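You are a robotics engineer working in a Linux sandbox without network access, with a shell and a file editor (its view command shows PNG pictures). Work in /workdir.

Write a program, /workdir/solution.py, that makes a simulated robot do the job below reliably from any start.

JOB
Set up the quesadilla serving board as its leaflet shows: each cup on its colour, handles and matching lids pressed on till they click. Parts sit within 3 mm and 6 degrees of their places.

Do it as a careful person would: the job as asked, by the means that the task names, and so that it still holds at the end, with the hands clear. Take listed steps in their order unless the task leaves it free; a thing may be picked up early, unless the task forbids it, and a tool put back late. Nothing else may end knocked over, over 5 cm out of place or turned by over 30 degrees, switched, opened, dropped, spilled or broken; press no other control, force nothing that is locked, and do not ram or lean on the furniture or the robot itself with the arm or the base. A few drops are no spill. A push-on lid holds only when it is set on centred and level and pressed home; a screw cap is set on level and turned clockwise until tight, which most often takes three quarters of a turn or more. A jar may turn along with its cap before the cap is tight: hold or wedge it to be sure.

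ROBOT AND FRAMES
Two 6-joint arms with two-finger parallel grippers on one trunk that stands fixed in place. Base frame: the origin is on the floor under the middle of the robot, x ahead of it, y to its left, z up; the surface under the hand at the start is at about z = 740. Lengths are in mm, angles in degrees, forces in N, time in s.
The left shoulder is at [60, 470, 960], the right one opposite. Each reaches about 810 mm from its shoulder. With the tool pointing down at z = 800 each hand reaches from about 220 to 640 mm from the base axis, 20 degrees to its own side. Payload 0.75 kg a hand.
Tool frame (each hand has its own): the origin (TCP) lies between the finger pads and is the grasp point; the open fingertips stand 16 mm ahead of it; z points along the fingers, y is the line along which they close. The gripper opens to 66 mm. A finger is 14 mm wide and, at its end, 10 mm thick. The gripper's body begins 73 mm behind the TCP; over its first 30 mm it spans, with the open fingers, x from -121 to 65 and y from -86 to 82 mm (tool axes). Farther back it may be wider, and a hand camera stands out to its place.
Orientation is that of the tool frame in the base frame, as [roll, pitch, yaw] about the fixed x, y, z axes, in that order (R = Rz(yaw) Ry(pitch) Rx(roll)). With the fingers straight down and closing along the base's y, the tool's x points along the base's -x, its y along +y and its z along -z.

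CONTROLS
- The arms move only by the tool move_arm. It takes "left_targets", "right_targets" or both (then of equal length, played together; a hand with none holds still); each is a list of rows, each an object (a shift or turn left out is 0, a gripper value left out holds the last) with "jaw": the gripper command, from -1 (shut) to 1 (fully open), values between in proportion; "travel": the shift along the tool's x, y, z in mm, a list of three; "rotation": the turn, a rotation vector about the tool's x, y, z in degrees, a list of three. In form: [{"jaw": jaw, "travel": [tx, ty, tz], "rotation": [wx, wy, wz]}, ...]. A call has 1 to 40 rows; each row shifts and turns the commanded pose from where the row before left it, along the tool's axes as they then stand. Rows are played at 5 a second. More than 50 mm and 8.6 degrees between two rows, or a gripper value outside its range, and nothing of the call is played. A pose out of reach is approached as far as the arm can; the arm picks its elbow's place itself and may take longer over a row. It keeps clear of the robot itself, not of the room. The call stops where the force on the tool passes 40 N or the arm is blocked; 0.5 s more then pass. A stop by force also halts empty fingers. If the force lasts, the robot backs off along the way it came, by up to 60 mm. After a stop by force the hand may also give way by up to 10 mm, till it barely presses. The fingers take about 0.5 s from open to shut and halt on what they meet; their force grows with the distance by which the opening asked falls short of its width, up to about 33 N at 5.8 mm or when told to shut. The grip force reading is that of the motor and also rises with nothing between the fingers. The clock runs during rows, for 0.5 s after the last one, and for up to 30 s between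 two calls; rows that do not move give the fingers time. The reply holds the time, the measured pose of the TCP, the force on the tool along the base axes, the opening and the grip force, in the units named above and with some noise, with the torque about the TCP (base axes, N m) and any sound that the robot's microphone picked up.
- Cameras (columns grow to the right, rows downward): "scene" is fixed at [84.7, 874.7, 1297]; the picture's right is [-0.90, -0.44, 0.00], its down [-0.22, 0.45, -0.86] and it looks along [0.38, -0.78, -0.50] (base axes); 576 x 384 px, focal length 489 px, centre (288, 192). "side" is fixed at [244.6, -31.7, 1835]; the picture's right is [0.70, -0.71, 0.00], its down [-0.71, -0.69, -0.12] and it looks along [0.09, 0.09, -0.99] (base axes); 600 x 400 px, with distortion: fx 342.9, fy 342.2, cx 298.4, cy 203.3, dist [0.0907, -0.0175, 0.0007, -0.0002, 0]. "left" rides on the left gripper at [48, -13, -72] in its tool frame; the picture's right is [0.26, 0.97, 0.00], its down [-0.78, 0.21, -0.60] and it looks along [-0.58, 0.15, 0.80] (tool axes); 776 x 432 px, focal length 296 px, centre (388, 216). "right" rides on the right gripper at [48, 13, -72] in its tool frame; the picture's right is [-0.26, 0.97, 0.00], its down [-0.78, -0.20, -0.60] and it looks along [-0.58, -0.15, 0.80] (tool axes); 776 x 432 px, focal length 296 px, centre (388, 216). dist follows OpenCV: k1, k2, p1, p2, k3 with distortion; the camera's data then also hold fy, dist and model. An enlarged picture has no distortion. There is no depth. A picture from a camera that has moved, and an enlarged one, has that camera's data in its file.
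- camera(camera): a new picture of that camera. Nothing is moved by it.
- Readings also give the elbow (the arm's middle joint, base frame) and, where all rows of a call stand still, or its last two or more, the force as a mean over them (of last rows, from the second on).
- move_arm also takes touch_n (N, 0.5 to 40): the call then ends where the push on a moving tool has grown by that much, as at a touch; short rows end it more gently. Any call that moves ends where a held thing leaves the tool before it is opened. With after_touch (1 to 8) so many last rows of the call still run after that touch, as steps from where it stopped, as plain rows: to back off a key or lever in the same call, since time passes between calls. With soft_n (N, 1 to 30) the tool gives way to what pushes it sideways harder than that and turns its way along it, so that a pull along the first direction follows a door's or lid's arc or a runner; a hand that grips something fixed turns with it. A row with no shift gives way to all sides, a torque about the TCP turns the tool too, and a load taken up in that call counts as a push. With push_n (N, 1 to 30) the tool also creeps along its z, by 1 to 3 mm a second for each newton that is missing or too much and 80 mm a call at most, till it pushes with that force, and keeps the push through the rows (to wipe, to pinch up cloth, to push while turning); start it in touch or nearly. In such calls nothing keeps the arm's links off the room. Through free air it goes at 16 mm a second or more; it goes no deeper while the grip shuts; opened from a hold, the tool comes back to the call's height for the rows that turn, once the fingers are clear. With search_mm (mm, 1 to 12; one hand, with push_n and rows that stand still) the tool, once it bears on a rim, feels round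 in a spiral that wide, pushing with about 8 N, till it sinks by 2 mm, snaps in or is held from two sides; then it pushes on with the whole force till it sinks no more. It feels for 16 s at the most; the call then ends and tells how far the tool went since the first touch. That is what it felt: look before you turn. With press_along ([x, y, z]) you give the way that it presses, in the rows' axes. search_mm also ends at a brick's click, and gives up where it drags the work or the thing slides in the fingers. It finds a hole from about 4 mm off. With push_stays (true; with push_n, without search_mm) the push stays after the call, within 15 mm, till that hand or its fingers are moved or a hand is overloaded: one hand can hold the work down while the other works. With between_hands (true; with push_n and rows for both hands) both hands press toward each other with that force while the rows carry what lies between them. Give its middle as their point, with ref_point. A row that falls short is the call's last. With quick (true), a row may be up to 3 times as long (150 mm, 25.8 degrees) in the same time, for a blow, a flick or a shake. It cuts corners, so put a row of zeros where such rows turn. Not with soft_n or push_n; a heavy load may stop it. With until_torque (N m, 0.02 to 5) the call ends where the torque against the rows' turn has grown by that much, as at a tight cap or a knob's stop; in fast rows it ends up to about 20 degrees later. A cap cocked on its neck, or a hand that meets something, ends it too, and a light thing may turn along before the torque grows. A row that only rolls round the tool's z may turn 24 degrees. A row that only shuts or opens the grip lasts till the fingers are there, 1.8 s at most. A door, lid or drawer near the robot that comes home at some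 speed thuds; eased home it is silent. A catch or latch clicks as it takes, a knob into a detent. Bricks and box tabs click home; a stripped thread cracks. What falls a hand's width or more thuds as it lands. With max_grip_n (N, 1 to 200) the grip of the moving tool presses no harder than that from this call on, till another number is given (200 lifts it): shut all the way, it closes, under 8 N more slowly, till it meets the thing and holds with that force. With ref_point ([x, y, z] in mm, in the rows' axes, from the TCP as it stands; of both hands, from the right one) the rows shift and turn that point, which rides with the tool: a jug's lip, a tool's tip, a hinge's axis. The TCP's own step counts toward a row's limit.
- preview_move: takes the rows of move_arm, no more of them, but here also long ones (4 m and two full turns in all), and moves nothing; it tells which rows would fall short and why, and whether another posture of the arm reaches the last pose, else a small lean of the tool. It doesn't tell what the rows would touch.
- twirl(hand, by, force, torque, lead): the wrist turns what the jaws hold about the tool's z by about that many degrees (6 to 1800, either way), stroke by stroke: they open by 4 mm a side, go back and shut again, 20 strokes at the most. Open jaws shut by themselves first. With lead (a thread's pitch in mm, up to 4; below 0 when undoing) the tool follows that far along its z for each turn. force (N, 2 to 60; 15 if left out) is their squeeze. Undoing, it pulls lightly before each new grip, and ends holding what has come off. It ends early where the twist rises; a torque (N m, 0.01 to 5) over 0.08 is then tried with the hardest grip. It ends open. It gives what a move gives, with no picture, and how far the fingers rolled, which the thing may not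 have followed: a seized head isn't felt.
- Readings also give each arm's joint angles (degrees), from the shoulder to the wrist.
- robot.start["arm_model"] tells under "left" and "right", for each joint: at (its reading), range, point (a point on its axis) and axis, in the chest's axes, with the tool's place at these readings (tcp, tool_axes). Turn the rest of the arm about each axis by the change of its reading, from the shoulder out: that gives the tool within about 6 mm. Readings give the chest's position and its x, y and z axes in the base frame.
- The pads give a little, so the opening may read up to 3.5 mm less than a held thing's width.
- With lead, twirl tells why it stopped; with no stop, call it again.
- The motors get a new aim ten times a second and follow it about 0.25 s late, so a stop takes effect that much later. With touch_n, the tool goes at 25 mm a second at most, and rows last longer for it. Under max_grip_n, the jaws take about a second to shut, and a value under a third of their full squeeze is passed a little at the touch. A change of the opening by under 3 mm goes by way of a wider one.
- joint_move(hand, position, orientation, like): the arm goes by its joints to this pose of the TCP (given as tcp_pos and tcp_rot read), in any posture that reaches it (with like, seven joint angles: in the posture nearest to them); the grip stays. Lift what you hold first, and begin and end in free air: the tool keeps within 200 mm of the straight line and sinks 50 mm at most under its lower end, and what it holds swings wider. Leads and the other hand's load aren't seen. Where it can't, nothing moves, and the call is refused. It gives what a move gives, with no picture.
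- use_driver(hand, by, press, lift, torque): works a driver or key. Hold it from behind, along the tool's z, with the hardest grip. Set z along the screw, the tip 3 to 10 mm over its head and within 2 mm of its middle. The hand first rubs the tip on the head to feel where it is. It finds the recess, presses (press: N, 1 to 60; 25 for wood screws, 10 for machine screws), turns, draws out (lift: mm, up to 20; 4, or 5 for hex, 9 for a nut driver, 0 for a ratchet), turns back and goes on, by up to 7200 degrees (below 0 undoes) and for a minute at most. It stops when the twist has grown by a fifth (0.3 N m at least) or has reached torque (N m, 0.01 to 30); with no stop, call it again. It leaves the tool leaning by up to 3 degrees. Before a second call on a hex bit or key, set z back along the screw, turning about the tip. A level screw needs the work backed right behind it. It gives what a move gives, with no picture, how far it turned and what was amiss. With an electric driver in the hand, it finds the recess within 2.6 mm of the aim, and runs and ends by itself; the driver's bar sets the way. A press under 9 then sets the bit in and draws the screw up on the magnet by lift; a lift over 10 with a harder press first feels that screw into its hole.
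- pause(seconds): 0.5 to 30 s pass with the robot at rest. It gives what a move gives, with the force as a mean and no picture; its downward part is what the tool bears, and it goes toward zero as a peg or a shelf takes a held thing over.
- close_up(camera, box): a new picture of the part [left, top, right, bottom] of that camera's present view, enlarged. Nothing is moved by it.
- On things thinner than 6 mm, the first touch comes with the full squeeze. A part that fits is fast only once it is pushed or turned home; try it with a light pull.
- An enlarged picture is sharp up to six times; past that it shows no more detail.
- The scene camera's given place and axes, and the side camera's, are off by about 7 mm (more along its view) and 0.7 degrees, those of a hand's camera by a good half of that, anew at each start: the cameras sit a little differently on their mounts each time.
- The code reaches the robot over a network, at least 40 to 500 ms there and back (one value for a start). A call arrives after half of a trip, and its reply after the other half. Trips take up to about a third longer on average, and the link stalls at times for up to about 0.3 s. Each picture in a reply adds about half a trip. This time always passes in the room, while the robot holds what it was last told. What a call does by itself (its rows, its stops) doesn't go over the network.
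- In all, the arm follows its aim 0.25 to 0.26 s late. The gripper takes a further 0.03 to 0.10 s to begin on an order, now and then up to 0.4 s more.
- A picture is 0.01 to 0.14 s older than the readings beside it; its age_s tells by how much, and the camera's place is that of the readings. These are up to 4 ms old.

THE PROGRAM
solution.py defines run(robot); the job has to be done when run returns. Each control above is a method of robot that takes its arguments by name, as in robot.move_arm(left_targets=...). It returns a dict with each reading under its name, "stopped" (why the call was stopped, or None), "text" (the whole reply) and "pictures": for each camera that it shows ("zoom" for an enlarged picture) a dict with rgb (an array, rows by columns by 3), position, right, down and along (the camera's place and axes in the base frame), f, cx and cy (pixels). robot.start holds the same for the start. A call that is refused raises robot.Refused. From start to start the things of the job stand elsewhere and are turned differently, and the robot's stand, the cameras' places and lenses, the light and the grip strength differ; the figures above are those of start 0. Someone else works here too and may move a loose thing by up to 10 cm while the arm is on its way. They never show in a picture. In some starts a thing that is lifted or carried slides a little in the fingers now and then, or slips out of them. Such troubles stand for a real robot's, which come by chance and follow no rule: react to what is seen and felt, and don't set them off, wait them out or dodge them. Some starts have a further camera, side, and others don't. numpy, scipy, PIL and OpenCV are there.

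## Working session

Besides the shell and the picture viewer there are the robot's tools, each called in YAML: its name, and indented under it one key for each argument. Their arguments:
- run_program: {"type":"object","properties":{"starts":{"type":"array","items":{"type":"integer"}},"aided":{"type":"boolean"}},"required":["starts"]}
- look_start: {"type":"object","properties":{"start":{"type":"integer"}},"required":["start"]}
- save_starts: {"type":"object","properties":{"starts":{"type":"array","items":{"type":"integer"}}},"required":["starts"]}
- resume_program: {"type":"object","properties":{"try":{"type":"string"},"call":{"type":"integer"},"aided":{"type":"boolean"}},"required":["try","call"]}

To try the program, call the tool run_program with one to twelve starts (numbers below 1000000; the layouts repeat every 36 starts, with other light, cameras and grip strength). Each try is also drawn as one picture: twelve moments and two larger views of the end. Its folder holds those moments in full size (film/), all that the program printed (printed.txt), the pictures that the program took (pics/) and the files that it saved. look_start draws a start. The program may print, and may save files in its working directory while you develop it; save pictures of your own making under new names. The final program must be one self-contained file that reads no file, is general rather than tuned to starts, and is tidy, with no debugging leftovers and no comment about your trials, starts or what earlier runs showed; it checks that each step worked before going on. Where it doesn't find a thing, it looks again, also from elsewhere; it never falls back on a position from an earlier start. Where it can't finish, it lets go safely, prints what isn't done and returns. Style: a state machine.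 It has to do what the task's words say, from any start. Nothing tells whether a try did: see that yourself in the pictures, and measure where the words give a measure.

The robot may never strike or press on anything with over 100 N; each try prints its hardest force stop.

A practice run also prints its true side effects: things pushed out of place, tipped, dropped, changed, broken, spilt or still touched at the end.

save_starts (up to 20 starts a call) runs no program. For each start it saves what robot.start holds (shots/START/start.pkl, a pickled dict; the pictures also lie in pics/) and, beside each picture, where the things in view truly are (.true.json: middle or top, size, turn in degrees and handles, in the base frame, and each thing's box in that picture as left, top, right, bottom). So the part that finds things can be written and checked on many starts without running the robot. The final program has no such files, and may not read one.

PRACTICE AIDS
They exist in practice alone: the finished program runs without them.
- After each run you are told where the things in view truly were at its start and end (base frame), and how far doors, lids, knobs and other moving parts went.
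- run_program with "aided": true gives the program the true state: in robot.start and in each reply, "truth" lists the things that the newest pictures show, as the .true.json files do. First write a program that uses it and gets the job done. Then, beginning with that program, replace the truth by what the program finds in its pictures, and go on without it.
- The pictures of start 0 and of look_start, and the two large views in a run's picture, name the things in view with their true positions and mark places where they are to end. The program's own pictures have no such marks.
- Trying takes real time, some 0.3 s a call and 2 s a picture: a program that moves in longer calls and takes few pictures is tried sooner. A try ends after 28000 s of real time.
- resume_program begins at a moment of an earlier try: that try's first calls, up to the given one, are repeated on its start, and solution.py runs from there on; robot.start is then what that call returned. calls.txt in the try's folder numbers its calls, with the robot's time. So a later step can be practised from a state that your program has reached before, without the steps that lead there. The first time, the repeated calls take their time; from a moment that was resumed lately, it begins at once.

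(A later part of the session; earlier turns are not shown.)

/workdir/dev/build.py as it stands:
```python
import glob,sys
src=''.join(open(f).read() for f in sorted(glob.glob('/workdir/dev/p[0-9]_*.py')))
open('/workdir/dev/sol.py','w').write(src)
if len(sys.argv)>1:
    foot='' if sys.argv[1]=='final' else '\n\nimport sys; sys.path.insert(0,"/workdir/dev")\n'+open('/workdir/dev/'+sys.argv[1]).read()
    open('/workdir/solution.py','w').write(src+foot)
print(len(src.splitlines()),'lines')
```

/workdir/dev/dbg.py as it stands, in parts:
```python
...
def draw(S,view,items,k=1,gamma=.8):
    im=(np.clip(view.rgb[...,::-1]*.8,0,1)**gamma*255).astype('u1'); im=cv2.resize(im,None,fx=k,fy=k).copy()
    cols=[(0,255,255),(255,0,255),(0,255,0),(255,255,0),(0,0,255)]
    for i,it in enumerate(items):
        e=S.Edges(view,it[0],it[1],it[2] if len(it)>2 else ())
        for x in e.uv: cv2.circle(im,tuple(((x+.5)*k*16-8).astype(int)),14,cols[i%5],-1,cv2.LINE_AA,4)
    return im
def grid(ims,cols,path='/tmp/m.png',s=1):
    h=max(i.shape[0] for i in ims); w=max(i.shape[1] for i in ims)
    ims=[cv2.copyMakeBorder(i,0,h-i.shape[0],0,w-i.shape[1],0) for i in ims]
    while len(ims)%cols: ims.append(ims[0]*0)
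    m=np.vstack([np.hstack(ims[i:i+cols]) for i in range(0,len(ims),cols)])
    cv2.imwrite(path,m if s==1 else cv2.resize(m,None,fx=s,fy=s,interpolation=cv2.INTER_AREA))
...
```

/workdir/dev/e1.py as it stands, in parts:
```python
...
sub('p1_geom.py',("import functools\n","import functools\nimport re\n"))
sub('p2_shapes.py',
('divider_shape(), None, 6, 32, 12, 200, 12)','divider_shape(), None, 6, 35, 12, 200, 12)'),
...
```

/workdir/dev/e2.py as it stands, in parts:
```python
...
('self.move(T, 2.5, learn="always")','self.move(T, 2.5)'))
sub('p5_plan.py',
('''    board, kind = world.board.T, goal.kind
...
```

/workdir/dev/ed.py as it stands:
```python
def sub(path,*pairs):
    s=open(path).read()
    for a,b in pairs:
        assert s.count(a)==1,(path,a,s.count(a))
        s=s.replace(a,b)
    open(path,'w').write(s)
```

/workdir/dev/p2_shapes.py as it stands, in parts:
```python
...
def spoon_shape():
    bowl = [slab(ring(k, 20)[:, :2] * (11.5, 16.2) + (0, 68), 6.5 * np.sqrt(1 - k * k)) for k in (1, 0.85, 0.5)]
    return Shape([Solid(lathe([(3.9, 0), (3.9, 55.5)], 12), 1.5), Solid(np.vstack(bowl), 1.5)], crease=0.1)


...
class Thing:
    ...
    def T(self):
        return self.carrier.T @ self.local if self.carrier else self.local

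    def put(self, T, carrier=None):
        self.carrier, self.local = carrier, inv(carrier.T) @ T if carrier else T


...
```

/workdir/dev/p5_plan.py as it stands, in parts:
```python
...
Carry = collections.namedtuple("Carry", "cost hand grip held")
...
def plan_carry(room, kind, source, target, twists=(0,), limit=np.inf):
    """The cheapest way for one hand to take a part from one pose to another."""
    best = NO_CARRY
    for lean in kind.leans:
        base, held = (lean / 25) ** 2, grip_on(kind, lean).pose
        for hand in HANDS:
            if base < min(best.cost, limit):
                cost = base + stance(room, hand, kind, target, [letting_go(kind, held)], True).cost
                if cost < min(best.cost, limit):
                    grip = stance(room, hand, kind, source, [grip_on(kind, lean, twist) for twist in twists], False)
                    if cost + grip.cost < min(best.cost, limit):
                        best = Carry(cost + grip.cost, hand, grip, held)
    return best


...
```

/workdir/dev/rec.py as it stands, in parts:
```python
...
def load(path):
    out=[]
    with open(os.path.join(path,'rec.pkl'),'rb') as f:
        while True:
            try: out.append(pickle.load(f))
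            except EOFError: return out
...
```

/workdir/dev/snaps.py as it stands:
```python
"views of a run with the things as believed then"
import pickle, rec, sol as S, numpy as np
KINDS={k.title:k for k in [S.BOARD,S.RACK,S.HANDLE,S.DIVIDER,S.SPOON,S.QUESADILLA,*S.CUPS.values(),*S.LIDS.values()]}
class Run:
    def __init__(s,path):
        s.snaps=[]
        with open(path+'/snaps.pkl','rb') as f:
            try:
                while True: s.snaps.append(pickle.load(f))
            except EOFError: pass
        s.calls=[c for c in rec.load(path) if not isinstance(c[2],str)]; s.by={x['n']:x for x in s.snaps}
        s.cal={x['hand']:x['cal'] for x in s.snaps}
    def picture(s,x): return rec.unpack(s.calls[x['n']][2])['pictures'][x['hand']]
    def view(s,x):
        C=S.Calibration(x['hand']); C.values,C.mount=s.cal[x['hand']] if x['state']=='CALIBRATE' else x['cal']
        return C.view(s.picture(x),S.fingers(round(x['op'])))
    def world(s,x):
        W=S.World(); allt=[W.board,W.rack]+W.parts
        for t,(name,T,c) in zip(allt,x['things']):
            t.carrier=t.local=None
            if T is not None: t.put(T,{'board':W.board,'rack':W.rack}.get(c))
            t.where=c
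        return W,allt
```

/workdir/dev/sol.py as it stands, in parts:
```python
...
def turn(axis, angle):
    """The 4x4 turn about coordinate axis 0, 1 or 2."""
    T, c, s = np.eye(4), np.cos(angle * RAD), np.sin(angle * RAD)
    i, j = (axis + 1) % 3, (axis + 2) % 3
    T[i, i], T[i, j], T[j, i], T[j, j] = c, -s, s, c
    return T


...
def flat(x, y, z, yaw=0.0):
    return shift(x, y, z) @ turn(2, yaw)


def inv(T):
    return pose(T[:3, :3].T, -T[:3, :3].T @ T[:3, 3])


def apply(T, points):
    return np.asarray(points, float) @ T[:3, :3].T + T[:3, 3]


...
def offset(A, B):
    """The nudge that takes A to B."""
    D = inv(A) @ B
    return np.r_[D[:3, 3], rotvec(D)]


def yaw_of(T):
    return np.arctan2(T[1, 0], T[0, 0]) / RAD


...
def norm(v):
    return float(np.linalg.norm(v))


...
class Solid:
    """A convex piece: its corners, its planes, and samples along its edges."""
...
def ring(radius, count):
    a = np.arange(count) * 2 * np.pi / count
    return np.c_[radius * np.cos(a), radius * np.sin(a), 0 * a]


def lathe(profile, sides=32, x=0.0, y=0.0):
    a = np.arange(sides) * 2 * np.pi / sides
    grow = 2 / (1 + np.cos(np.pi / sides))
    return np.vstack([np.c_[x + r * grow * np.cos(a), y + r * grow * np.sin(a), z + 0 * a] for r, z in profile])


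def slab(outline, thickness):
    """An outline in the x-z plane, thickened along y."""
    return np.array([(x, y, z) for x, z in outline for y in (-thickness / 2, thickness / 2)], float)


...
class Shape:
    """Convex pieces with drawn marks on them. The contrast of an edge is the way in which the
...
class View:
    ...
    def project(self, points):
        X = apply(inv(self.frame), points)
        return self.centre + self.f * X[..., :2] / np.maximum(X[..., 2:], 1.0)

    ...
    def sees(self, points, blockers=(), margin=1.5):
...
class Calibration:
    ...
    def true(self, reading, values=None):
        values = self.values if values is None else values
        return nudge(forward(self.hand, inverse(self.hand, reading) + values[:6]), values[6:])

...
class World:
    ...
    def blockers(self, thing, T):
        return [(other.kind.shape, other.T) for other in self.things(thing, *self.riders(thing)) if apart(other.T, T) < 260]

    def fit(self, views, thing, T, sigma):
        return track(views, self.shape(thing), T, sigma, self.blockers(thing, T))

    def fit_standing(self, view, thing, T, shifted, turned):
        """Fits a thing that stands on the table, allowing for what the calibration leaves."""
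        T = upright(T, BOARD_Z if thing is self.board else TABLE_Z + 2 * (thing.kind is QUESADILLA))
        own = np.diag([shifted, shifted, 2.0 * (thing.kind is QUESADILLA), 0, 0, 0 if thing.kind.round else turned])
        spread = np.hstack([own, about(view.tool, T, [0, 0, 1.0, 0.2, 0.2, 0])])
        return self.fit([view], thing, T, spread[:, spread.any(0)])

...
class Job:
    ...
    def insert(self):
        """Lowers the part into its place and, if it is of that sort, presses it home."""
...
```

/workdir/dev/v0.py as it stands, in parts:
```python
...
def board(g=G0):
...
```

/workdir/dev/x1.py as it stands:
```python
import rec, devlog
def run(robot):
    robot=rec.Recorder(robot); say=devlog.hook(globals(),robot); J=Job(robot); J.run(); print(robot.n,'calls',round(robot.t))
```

View /tmp/m.png

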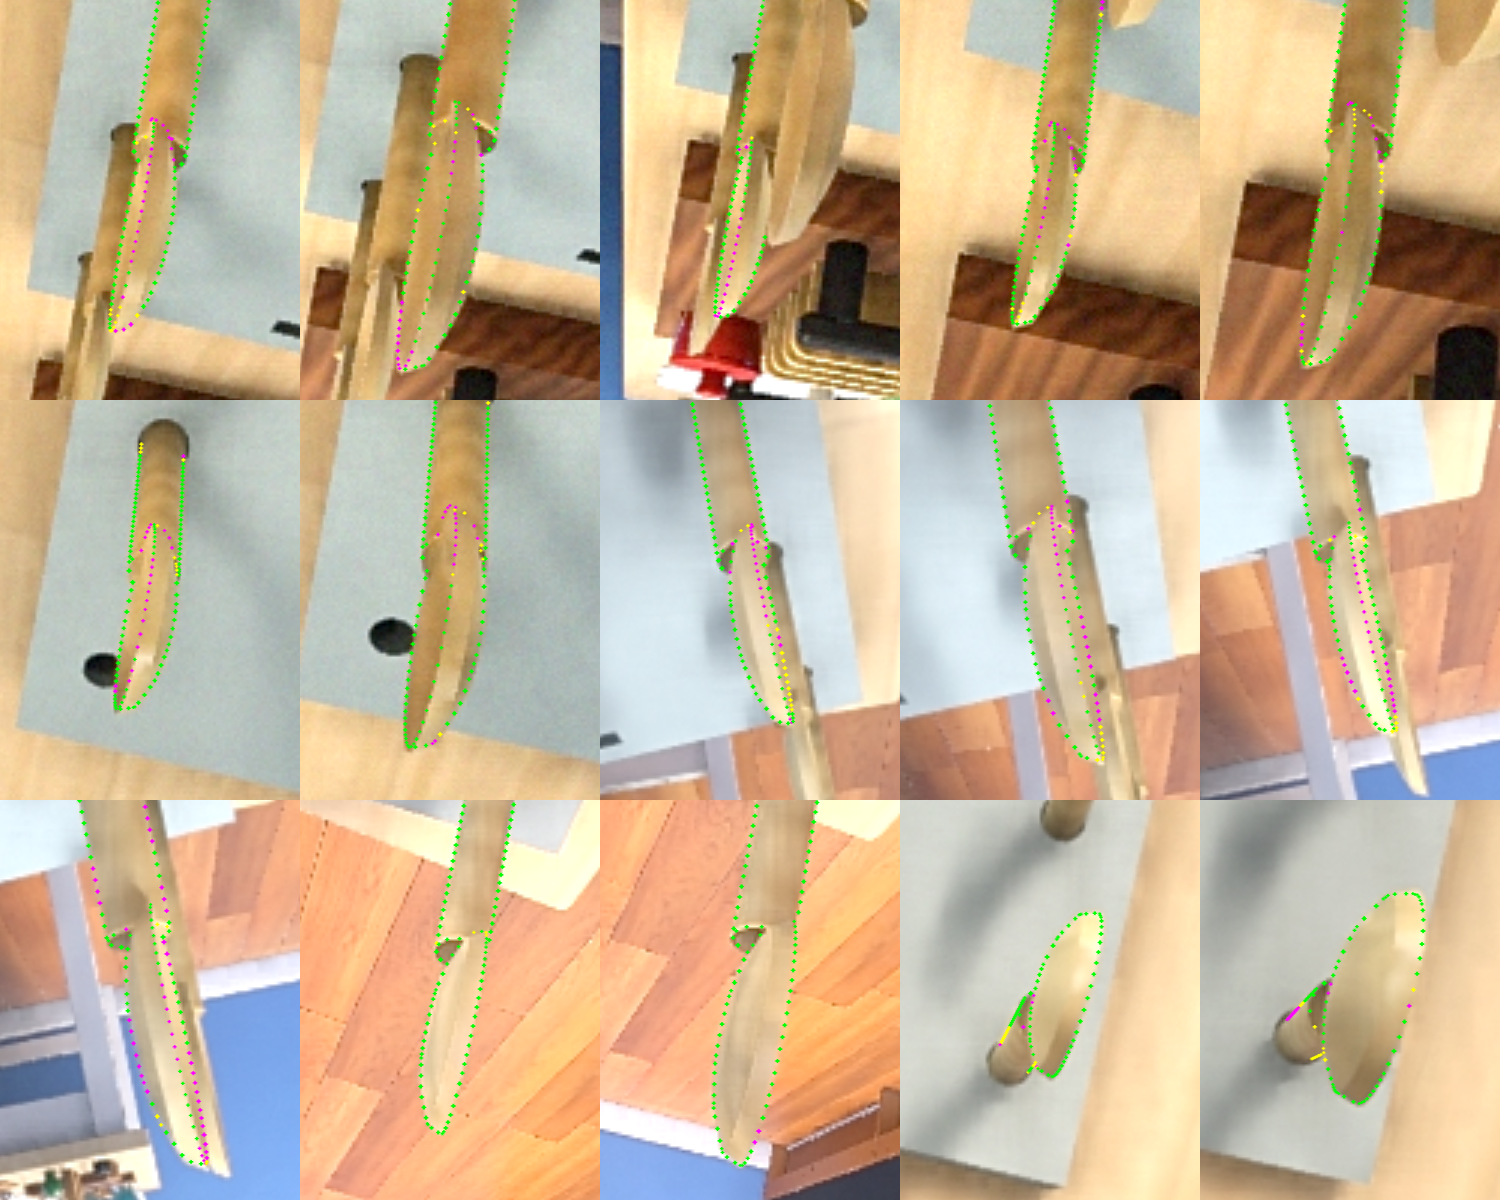

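```bash
cd /workdir/dev; python - <<'E'
from ed import sub
sub('p2_shapes.py',('''    bowl = [slab(ring(k, 20)[:, :2] * (11.5, 16.2) + (0, 68), 6.5 * np.sqrt(1 - k * k)) for k in (1, 0.85, 0.5)]
    return Shape([Solid(lathe([(3.9, 0), (3.9, 55.5)], 12), 1.5), Solid(np.vstack(bowl), 1.5)], crease=0.1)''',
'''    dish = [np.insert(ring(k, 24)[:, :2] * (11.2, 16.1) + (0, 68.5), 1, y, axis=1)
            for k, y in ((1, -2.45), (0.945, -0.2), (0.66, 1.8), (0.35, 2.75))]
    return Shape([Solid(lathe([(3.9, 0), (3.9, 55.6)], 12), 2.5), Solid(np.vstack(dish), 1.2)], crease=0.1)'''))
E
python build.py x1.py; cat > /tmp/v4.py <<'E'
import sys; sys.path.insert(0,'/workdir/dev')
import snaps, sol as S, dbg, numpy as np, cv2, pickle
np.set_printoptions(suppress=True,precision=1,linewidth=200)
ims=[]
for run in sys.argv[1:]:
  R=snaps.Run('/workdir/runs/'+run)
  last=R.world(R.snaps[-1])
  for x in R.snaps:
    if x['state']!='CHECK': continue
    W,allt=R.world(x)
    sp=[p for p in allt if p.kind is S.SPOON and p.where=='board']
    if not sp: continue
    v=R.view(x); f=W.fit_standing(v,W.board,W.board.T,2,1); W.board.put(f.T)
    for p in sp:
        c=S.apply(p.T,[(0,0,68),(0,0,84),(0,0,55)]); d=S.norm(v.eye-c[0])
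        if d<260 and v.sees(c,W.blockers(p,p.T)).all():
            v0=round(p.local[1,3]/63)*63; L=S.flat(105,v0,-14,0 if abs(S.yaw_of(p.local))<90 else 180)
            f=W.fit([v],p,W.board.T@L,[.5,.5,.5,2,2,6])
            sd=np.sqrt(np.diag(np.linalg.inv(f.information+np.diag(1/np.array([.5,.5,.5,2,2,6])**2))))
            print(run,x['n'],'v',v0,round(S.yaw_of(L)),'eye',(S.apply(S.inv(p.T),v.eye)-(0,0,68)).round(),'sup %.2f'%f.support,S.offset(W.board.T@L,f.T),'sd',sd[3:])
E
python /tmp/v4.py 018_start9 018_start1 016_start15| sort -k1,1 -k4,4n -s
```

```text
1741 lines
018_start1 542 v -63 0 eye [-113.  -17.   67.] sup 0.58 [ 0.1 -0.7 -0.  -1.2 -0.3 -0.9] sd [0.4 1.2 1.4]
018_start1 546 v -63 0 eye [-110.  -37.   98.] sup 0.59 [ 0.2 -0.7 -0.1 -1.3 -2.1 -0.2] sd [0.4 0.8 1.3]
018_start1 635 v -63 0 eye [-211.   34.  135.] sup 0.53 [-0.  -0.5  0.1 -0.8  1.3 -1. ] sd [0.4 1.2 1.2]
018_start1 721 v -63 0 eye [  5.  62. 193.] sup 0.59 [ 0.1 -0.2  0.  -3.4 -0.   1.9] sd [0.4 0.4 1.5]
018_start1 512 v 0 180 eye [-124.    9.   44.] sup 0.63 [-0.2 -0.2 -0.3 -0.9 -2.7  1.2] sd [0.4 1.3 1.4]
018_start1 516 v 0 180 eye [ -2.   0. 142.] sup 0.52 [-0.   0.1 -0.  -0.9 -0.6  0.3] sd [0.4 0.6 1.8]
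018_start1 546 v 0 180 eye [120.  94.  95.] sup 0.66 [ 0.3 -0.1 -0.3 -4.2  0.8 -1.1] sd [0.5 0.6 1.4]
018_start1 571 v 0 180 eye [140.   1. 147.] sup 0.71 [-0.   0.1 -0.  -0.7 -0.3 -0.8] sd [0.3 0.7 1.7]
018_start1 573 v 0 180 eye [188.  22. 120.] sup 0.65 [ 0.   0.2 -0.  -0.9  0.1  4.6] sd [0.3 1.2 1.5]
018_start1 610 v 0 180 eye [202.  16. 127.] sup 0.66 [-0.   0.2 -0.  -0.7 -0.   4.2] sd [0.3 1.3 1.4]
018_start1 635 v 0 180 eye [223.  13. 122.] sup 0.62 [ 0.   0.3 -0.  -0.6  0.   3.2] sd [0.3 1.3 1.4]
018_start1 721 v 0 180 eye [  9.  -5. 192.] sup 0.53 [-0.   0.1  0.  -1.  -0.6  0.3] sd [0.4 0.6 1.7]
018_start1 723 v 0 180 eye [  9.  -3. 244.] sup 0.50 [-0.   0.1 -0.  -0.7 -0.6 -0.6] sd [0.4 0.6 1.8]
018_start1 482 v 63 180 eye [-107.    8.   79.] sup 0.71 [-0.2 -0.4 -0.1 -0.2 -2.  -2. ] sd [0.3 0.9 1.5]
018_start1 486 v 63 180 eye [ -2.  -2. 143.] sup 0.52 [ 0.  -0.1  0.  -0.3 -0.  -1.4] sd [0.4 0.5 1.8]
018_start1 516 v 63 180 eye [  1.  63. 143.] sup 0.73 [-0.2  0.5 -0.  -2.6  0.3  0.9] sd [0.4 0.4 1.5]
018_start1 542 v 63 180 eye [114. 144.  66.] sup 0.65 [ 0.8 -0.4 -0.8 -4.5  0.7 -0.5] sd [0.8 0.7 1.4]
018_start1 546 v 63 180 eye [112. 164.  97.] sup 0.69 [ 0.8 -0.3 -0.5 -4.8  0.8 -0.8] sd [0.7 0.5 1.6]
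018_start1 571 v 63 180 eye [135.  71. 151.] sup 0.54 [ 0.2 -0.4 -0.1 -3.2  1.   7.2] sd [0.4 0.6 1.3]
018_start1 573 v 63 180 eye [182.  95. 124.] sup 0.59 [ 0.3 -0.4 -0.2 -2.9  1.6  0.4] sd [0.5 0.8 1.3]
018_start1 610 v 63 180 eye [196.  89. 132.] sup 0.51 [ 0.2 -0.3 -0.1 -2.2  0.9  0.7] sd [0.5 0.9 1.3]
018_start1 633 v 63 180 eye [161. 128. 134.] sup 0.57 [ 0.5 -0.4 -0.3 -3.9  1.1 -0.9] sd [0.5 0.6 1.1]
018_start1 721 v 63 180 eye [  2.  61. 193.] sup 0.77 [-0.4  0.5 -0.  -2.   0.2  0. ] sd [0.4 0.4 1.4]
018_start1 723 v 63 180 eye [  1.  63. 244.] sup 0.71 [-0.3  0.4 -0.1 -1.7  0.3 -0. ] sd [0.4 0.4 1.4]
018_start9 610 v -63 0 eye [-82. -20. 109.] sup 0.74 [-0.   0.  -0.  -0.2 -0.5  4.6] sd [0.3 0.7 1.4]
018_start9 614 v -63 0 eye [-45. -33. 130.] sup 0.88 [-0.   0.1 -0.  -0.2  0.2  4.6] sd [0.3 0.5 1.1]
018_start9 696 v -63 0 eye [-168.   66.  134.] sup 0.70 [-0.   0.1 -0.1 -1.4 -0.9 -6.3] sd [0.3 0.8 1.2]
018_start9 748 v -63 0 eye [-199.   67.  134.] sup 0.82 [-0.   0.1 -0.2 -0.9 -1.6  4.2] sd [0.4 0.7 1.1]
018_start9 750 v -63 0 eye [-67.  13. 171.] sup 0.82 [ 0.   0.1  0.  -0.2  0.1  5.6] sd [0.3 0.5 1.1]
018_start9 752 v -63 0 eye [-85.   4. 219.] sup 0.84 [ 0.   0.1  0.  -0.2  0.2  4.9] sd [0.3 0.5 1.6]
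018_start9 754 v -63 0 eye [-163.   62.  184.] sup 0.60 [-0.1 -0.1 -0.1 -1.7 -1.  -4.5] sd [0.3 0.7 1.5]
018_start9 578 v 0 0 eye [-97. -15.  87.] sup 0.81 [-0.1  0.2 -0.1 -0.2 -1.1  0.8] sd [0.3 0.9 1.3]
018_start9 582 v 0 0 eye [-57. -47. 122.] sup 0.83 [-0.1  0.1  0.  -0.   0.1  0.2] sd [0.4 0.5 1.2]
018_start9 610 v 0 0 eye [-84. -83. 108.] sup 0.87 [ 0.1 -0.1 -0.   0.2  0.1  0.3] sd [0.4 0.5 1.3]
018_start9 614 v 0 0 eye [-48. -96. 130.] sup 0.79 [0.1 0.2 0.1 1.1 0.1 3.6] sd [0.5 0.4 1.5]
018_start9 639 v 0 0 eye [-103.  -37.  146.] sup 0.92 [-0.1  0.2 -0.  -0.1 -0.2  0.2] sd [0.3 0.5 0.9]
018_start9 641 v 0 0 eye [-133.  -21.  138.] sup 0.80 [-0.1  0.2 -0.  -0.2 -0.6  0.4] sd [0.3 0.7 1.3]
018_start9 668 v 0 0 eye [-147.  -10.  135.] sup 0.76 [-0.   0.3  0.  -0.3  0.1 -0.2] sd [0.3 0.9 1.4]
018_start9 696 v 0 0 eye [-171.   -3.  134.] sup 0.81 [-0.   0.3 -0.1 -0.2 -0.9  0.8] sd [0.3 1.  1.6]
018_start9 722 v 0 0 eye [-198.   52.  134.] sup 0.75 [ 0.   0.4 -0.1 -0.8 -1.2  1.4] sd [0.3 0.8 1.2]
018_start9 748 v 0 0 eye [-201.   -2.  134.] sup 0.78 [-0.1  0.2 -0.1 -0.4 -0.9 -0.8] sd [0.3 1.  1.2]
018_start9 750 v 0 0 eye [-68. -53. 171.] sup 0.89 [ 0.   0.   0.  -0.2  0.2  0.1] sd [0.4 0.4 1.2]
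018_start9 752 v 0 0 eye [-86. -62. 219.] sup 0.89 [-0.1  0.1  0.  -0.1  0.4 -0.2] sd [0.3 0.4 1.2]
018_start9 754 v 0 0 eye [-167.  -10.  183.] sup 0.84 [-0.   0.1 -0.  -0.4 -0.3 -0.3] sd [0.3 0.7 1.4]
018_start9 550 v 63 0 eye [-117.  -16.   66.] sup 0.86 [-0.1  0.2 -0.2  0.1 -2.1  6.4] sd [0.3 1.  1.2]
018_start9 554 v 63 0 eye [-65. -61. 114.] sup 0.76 [-0.2  0.3 -0.   1.6 -0.5 10.1] sd [0.4 0.5 1.3]
018_start9 582 v 63 0 eye [ -62. -108.  122.] sup 0.86 [ 0.2 -0.1 -0.1  1.5 -0.4  6.7] sd [0.5 0.4 1.5]
018_start9 610 v 63 0 eye [ -87. -144.  109.] sup 0.91 [ 0.3 -0.2 -0.1  1.3 -0.5  5.7] sd [0.6 0.5 1.3]
018_start9 614 v 63 0 eye [ -51. -157.  131.] sup 0.89 [ 0.3 -0.1 -0.1  1.4 -0.1  5.1] sd [0.6 0.4 1.9]
018_start9 641 v 63 0 eye [-134.  -80.  139.] sup 0.72 [-0.  -0.  -0.1  0.9 -1.2  6.1] sd [0.4 0.6 1.3]
018_start9 668 v 63 0 eye [-149.  -69.  135.] sup 0.82 [-0.  -0.1 -0.1  0.6 -1.4  5.2] sd [0.4 0.7 1.2]
018_start9 696 v 63 0 eye [-172.  -62.  135.] sup 0.87 [-0.1 -0.  -0.1  0.5 -1.4  5.9] sd [0.3 0.7 1.1]
018_start9 722 v 63 0 eye [-198.   -5.  135.] sup 0.84 [-0.1 -0.3 -0.1 -0.2 -1.   2. ] sd [0.3 0.9 1.1]
018_start9 750 v 63 0 eye [ -70. -114.  172.] sup 0.75 [ 0.2  0.  -0.   1.4 -0.2  7. ] sd [0.4 0.4 1.5]
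018_start9 754 v 63 0 eye [-167.  -55.  188.] sup 0.79 [-0.  -0.1 -0.1  0.4 -1.   5.2] sd [0.4 0.7 1.3]
```

```bash
cd /workdir/dev; python - <<'E'
from ed import sub
sub('p5_plan.py',('''                        best = Carry(cost + grip.cost, hand, grip, held)
''','''                        ways = [turn(2, yaw) @ held for yaw in kind.turns]
                        best = Carry(cost + grip.cost, hand, grip, min(ways, key=lambda G: norm(offset(G, grip.pose)[3:])))
'''))
E
python build.py x1.py; cat > /tmp/v4.py <<'E'
import sys; sys.path.insert(0,'/workdir/dev')
import snaps, sol as S, dbg, numpy as np, cv2, pickle
np.set_printoptions(suppress=True,precision=1,linewidth=200)
ims=[]
for run in sys.argv[1:]:
  R=snaps.Run('/workdir/runs/'+run)
  for x in R.snaps:
    if x['state']!='CHECK': continue
    W,allt=R.world(x)
    sp=[p for p in allt if p.kind is S.SPOON and p.where=='board']
    if not sp: continue
    v=R.view(x); f=W.fit_standing(v,W.board,W.board.T,2,1); W.board.put(f.T)
    for p in sp:
        c=S.apply(p.T,[(0,0,68),(0,0,84),(0,0,55)]); d=S.norm(v.eye-c[0])
        if d<260 and v.sees(c,W.blockers(p,p.T)).all():
            v0=round(p.local[1,3]/63)*63; r=[]
            for a in (0,180):
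              L=S.flat(105,v0,-14,a)
              f=W.fit([v],p,W.board.T@L,[.5,.5,.5,2,2,6]); r.append((f.support,a,S.offset(W.board.T@L,f.T),(S.apply(S.inv(W.board.T@L),v.eye)-(0,0,68)).round()))
            r.sort(key=lambda x:-x[0])
            print(run,x['n'],'v',v0,r[0][1],'eye',r[0][3],'sup %.2f %.2f'%(r[0][0],r[1][0]),r[0][2])
E
python /tmp/v4.py 018_start1 017_start5 015_start2 014_start0| sort -k1,1 -k4,4n -s
```

```text
1742 lines
015_start2 490 v 0 0 eye [130.  -8.  80.] sup 0.69 0.64 [-0.1 -0.   0.2 -0.  -1.  -1.3]
015_start2 461 v 63 0 eye [110.  -9.  94.] sup 0.83 0.67 [-0.1  0.1  0.2 -4.8 -1.4 -1.7]
015_start2 490 v 63 0 eye [130. -71.  80.] sup 0.67 0.48 [ 0.   0.2  0.3 -3.8 -0.9 -1.5]
017_start5 588 v 0 0 eye [-79. -12. 106.] sup 0.72 0.65 [ 0.  -0.2 -0.1  0.  -0.5  0.7]
017_start5 592 v 0 0 eye [-40. -29. 132.] sup 0.87 0.59 [ 0.  -0.2 -0.   0.1 -0.1 -0.4]
017_start5 738 v 0 0 eye [-104.  -37.  144.] sup 0.84 0.62 [ 0.  -0.2 -0.   0.5 -0.6 -0.9]
017_start5 740 v 0 0 eye [-111.   -2.  141.] sup 0.81 0.65 [ 0.  -0.1 -0.   0.3 -0.3 -1.9]
017_start5 767 v 0 0 eye [-141.   -2.  139.] sup 0.77 0.62 [-0.  -0.1 -0.1  0.2 -0.8 -2.4]
017_start5 796 v 0 0 eye [-170.   -1.  139.] sup 0.73 0.55 [-0.  -0.  -0.1  0.1 -1.4 -2.8]
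017_start5 826 v 0 0 eye [-200.   -3.  139.] sup 0.70 0.60 [-0.1 -0.1 -0.1  0.2 -1.5 -1. ]
017_start5 828 v 0 0 eye [-62. -14. 176.] sup 0.70 0.55 [ 0.  -0.  -0.   0.3 -0.4  2.8]
017_start5 830 v 0 0 eye [-75. -24. 228.] sup 0.81 0.54 [-0.1 -0.  -0.   0.4 -0.2 -0.9]
017_start5 832 v 0 0 eye [-153.   -3.  190.] sup 0.80 0.63 [ 0.  -0.1 -0.   0.2 -0.1 -1.7]
017_start5 472 v 63 0 eye [-18.  19. 124.] sup 0.70 0.55 [ 0.1  0.2  0.1 -3.9  2.6 -0.3]
017_start5 476 v 63 0 eye [-55. -49. 122.] sup 0.34 0.32 [ 0.1  0.2  0.2 -2.4  4.2 -0.7]
017_start5 558 v 63 180 eye [ 12. -13. 129.] sup 0.88 0.53 [ 0.   0.2 -0.1 -0.1  0.1 -0.5]
017_start5 562 v 63 180 eye [ 55.  48. 123.] sup 0.62 0.49 [-0.   0.2 -0.  -0.2  0.5  0.6]
017_start5 588 v 63 180 eye [ 79.  75. 106.] sup 0.85 0.67 [ 0.   0.1 -0.1 -1.1  1.1 -0.3]
017_start5 592 v 63 180 eye [ 40.  92. 132.] sup 0.79 0.72 [ 0.1  0.1 -0.1 -0.9  0.6  0.9]
017_start5 740 v 63 180 eye [111.  65. 141.] sup 0.75 0.60 [ 0.1 -0.1 -0.1 -1.   1.1 -0.3]
017_start5 767 v 63 180 eye [141.  65. 139.] sup 0.78 0.62 [ 0.   0.  -0.1 -1.   1.3  0.7]
017_start5 796 v 63 180 eye [170.  64. 139.] sup 0.76 0.62 [ 0.1 -0.1 -0.2 -1.1  1.9  0.3]
017_start5 828 v 63 0 eye [-62. -77. 176.] sup 0.63 0.61 [ 0.5 -0.2  0.1 -2.1 -0.6 -0.3]
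017_start5 830 v 63 180 eye [ 75.  87. 228.] sup 0.79 0.65 [ 0.1  0.1 -0.  -0.8  0.2  0.1]
017_start5 832 v 63 180 eye [153.  66. 190.] sup 0.67 0.62 [ 0.   0.  -0.1 -0.9  1.  -0.6]
018_start1 542 v -63 180 eye [113.  17.  67.] sup 0.78 0.58 [ 0.   0.3 -0.3 -0.2  2.2  1.9]
018_start1 546 v -63 180 eye [110.  37.  98.] sup 0.85 0.59 [ 0.   0.2 -0.1 -0.7  1.7 -0.1]
018_start1 635 v -63 180 eye [214. -40. 130.] sup 0.76 0.53 [ 0.2  0.4 -0.2  0.3  2.1  0. ]
018_start1 721 v -63 180 eye [ -2. -65. 192.] sup 0.85 0.59 [-0.  -0.1  0.   0.3 -0.1  1. ]
018_start1 512 v 0 0 eye [124.  -9.  44.] sup 0.72 0.63 [ 0.2 -0.  -0.5  0.4  3.1  3.3]
018_start1 516 v 0 0 eye [  2.  -0. 142.] sup 0.94 0.52 [ 0.  -0.1 -0.   0.6  0.5  4.6]
018_start1 546 v 0 0 eye [-110. -100.   98.] sup 0.82 0.66 [ 0.3 -0.5 -0.2  1.4 -0.9  4.4]
018_start1 571 v 0 0 eye [-131.   -8.  152.] sup 0.83 0.71 [ 0.  -0.4 -0.   0.3 -0.2  1. ]
018_start1 573 v 0 0 eye [-180.  -31.  127.] sup 0.68 0.65 [-0.  -0.3 -0.1  0.6 -1.3  4.7]
018_start1 610 v 0 0 eye [-193.  -25.  134.] sup 0.72 0.66 [-0.  -0.3 -0.1  0.5 -0.3  4.5]
018_start1 635 v 0 0 eye [-214.  -23.  130.] sup 0.70 0.62 [-0.1 -0.4 -0.2  0.4 -1.7  4. ]
018_start1 721 v 0 0 eye [  2.   2. 192.] sup 0.94 0.53 [ 0.  -0.1 -0.   0.6  0.6  4.6]
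018_start1 723 v 0 0 eye [  4.  -1. 244.] sup 0.92 0.50 [ 0.  -0.  -0.   0.6  0.5  4.6]
018_start1 482 v 63 0 eye [107.  -8.  79.] sup 0.85 0.71 [ 0.2  0.2 -0.1 -0.1  2.  -0.1]
018_start1 486 v 63 0 eye [  2.   2. 143.] sup 0.94 0.52 [-0.  -0.   0.  -0.1 -0.1 -0.3]
018_start1 516 v 63 0 eye [  2. -63. 142.] sup 0.91 0.73 [ 0.2 -0.1  0.   0.4 -0.2  0.2]
018_start1 542 v 63 0 eye [-113. -143.   67.] sup 0.91 0.65 [-0.3  0.1 -0.5  2.4 -1.9  0.8]
018_start1 546 v 63 0 eye [-110. -163.   98.] sup 0.92 0.69 [-0.3  0.1 -0.3  2.3 -1.6  0.8]
018_start1 571 v 63 0 eye [-131.  -71.  152.] sup 0.67 0.54 [-0.4  0.7 -0.1  2.  -1.8  6.8]
018_start1 573 v 63 0 eye [-180.  -94.  127.] sup 0.76 0.59 [-0.2  0.3 -0.2  1.1 -2.6  0.7]
018_start1 610 v 63 0 eye [-193.  -88.  134.] sup 0.73 0.51 [-0.2  0.3 -0.2  1.  -2.5  0.9]
018_start1 633 v 63 0 eye [-158. -127.  136.] sup 0.89 0.57 [-0.2  0.2 -0.1  1.1 -1.5 -0.8]
018_start1 721 v 63 0 eye [  2. -61. 192.] sup 0.89 0.77 [ 0.3 -0.   0.   0.1 -0.2 -0.1]
018_start1 723 v 63 0 eye [  4. -64. 244.] sup 0.90 0.71 [ 0.2 -0.   0.  -0.1 -0.3 -0. ]Traceback (most recent call last):
  File "/tmp/v4.py", line 6, in <module>
    R=snaps.Run('/workdir/runs/'+run)
  File "/workdir/dev/snaps.py", line 7, in __init__
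    with open(path+'/snaps.pkl','rb') as f:
         ~~~~^^^^^^^^^^^^^^^^^^^^^^^^
FileNotFoundError: [Errno 2] No such file or directory: '/workdir/runs/014_start0/snaps.pkl'
```

```bash
cd /workdir/dev; python -c "
import json;d=json.load(open('/workdir/shots/9/pics/000_scene.true.json'))
for t in d['things']:
  if 'ques' in t['name'] or 'cup' in t['name']: print(t)"; cat > /tmp/v5.py <<'E'
import sys; sys.path.insert(0,'/workdir/dev')
import snaps, sol as S, dbg, numpy as np, cv2, pickle
np.set_printoptions(suppress=True,precision=1,linewidth=200)
ims=[]
R=snaps.Run('/workdir/runs/018_start9')
for n in (748,754):
    x=R.by[n]; W,allt=R.world(x); v=R.view(x); f=W.fit_standing(v,W.board,W.board.T,2,1); W.board.put(f.T)
    q=[p for p in allt if p.kind is S.QUESADILLA]
    for p in q:
        f=W.fit([v],p,p.T,[3,3,.5,1,0,2.5]); p.put(f.T,W.board); print(n,p.local[:3,3],f.support,S.apply(S.inv(W.board.T),v.eye))
    k=4
    im=dbg.draw(S,v,[(p.kind.shape,p.T,W.blockers(p,p.T)) for p in q],k=k)
    c=(v.project(S.apply(W.board.T,[(-54,0,25)]))[0]*k).astype(int)
    im=cv2.copyMakeBorder(im,800,800,800,800,0); ims.append(im[c[1]+800-440:c[1]+800+440,c[0]+800-620:c[0]+800+620])
dbg.grid(ims,1)
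E
python /tmp/v5.py
```

```text
{'name': 'toasted quesadilla', 'centre': [504.0, 329.0, 766.0], 'size': [15.0, 103.0, 52.0], 'yaw': 176.0, 'tilt': 0, 'foot_top_z': [740.0, 791.0], 'box': [179, 263, 234, 311]}
{'name': 'toasted quesadilla', 'centre': [664.0, 73.0, 766.0], 'size': [15.0, 103.0, 52.0], 'yaw': 102.0, 'tilt': 0, 'foot_top_z': [740.0, 791.0], 'box': [212, 189, 258, 217]}
{'name': 'toasted quesadilla', 'centre': [616.0, 294.0, 770.0], 'size': [15.0, 103.0, 52.0], 'yaw': -95.0, 'tilt': 0, 'foot_top_z': [744.0, 795.0], 'box': [150, 233, 196, 274]}
{'name': 'toasted quesadilla', 'centre': [614.0, 260.0, 770.0], 'size': [15.0, 103.0, 52.0], 'yaw': -95.0, 'tilt': 0, 'foot_top_z': [744.0, 795.0], 'box': [168, 226, 211, 265]}
{'name': 'salsa cup', 'centre': [474.0, -155.0, 757.0], 'size': [52.0, 52.0, 34.0], 'yaw': 87.0, 'tilt': 0, 'foot_top_z': [740.0, 774.0], 'box': [354, 179, 377, 198]}
{'name': 'sour cream cup', 'centre': [723.0, -178.0, 757.0], 'size': [52.0, 52.0, 34.0], 'yaw': 117.0, 'tilt': 0, 'foot_top_z': [740.0, 774.0], 'box': [270, 156, 290, 175]}
{'name': 'guacamole cup', 'centre': [393.0, -208.0, 757.0], 'size': [52.0, 52.0, 34.0], 'yaw': 129.0, 'tilt': 0, 'foot_top_z': [740.0, 774.0], 'box': [397, 179, 421, 201]}
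748 [-39.7   0.4  -0.3] 0.6105596934063143 [-93.3  -1.4 190.8]
748 [-10.4   1.1  -0.7] 0.5020417783006578 [-93.3  -1.4 190.8]
748 [-68.8   0.5  -0.6] 0.7012549013149582 [-93.3  -1.4 190.8]
748 [-96.7  -0.9  -0.4] 0.6034231827245721 [-93.3  -1.4 190.8]
754 [-39.9   1.4  -0.3] 0.6554843175227701 [-57.8  -8.1 240.1]
754 [-11.    0.7  -0.6] 0.6058372852821879 [-57.8  -8.1 240.1]
754 [-68.6   1.2  -0.6] 0.7608578513015194 [-57.8  -8.1 240.1]
754 [-97.1  -1.7  -0.5] 0.7354666699755628 [-57.8  -8.1 240.1]
```

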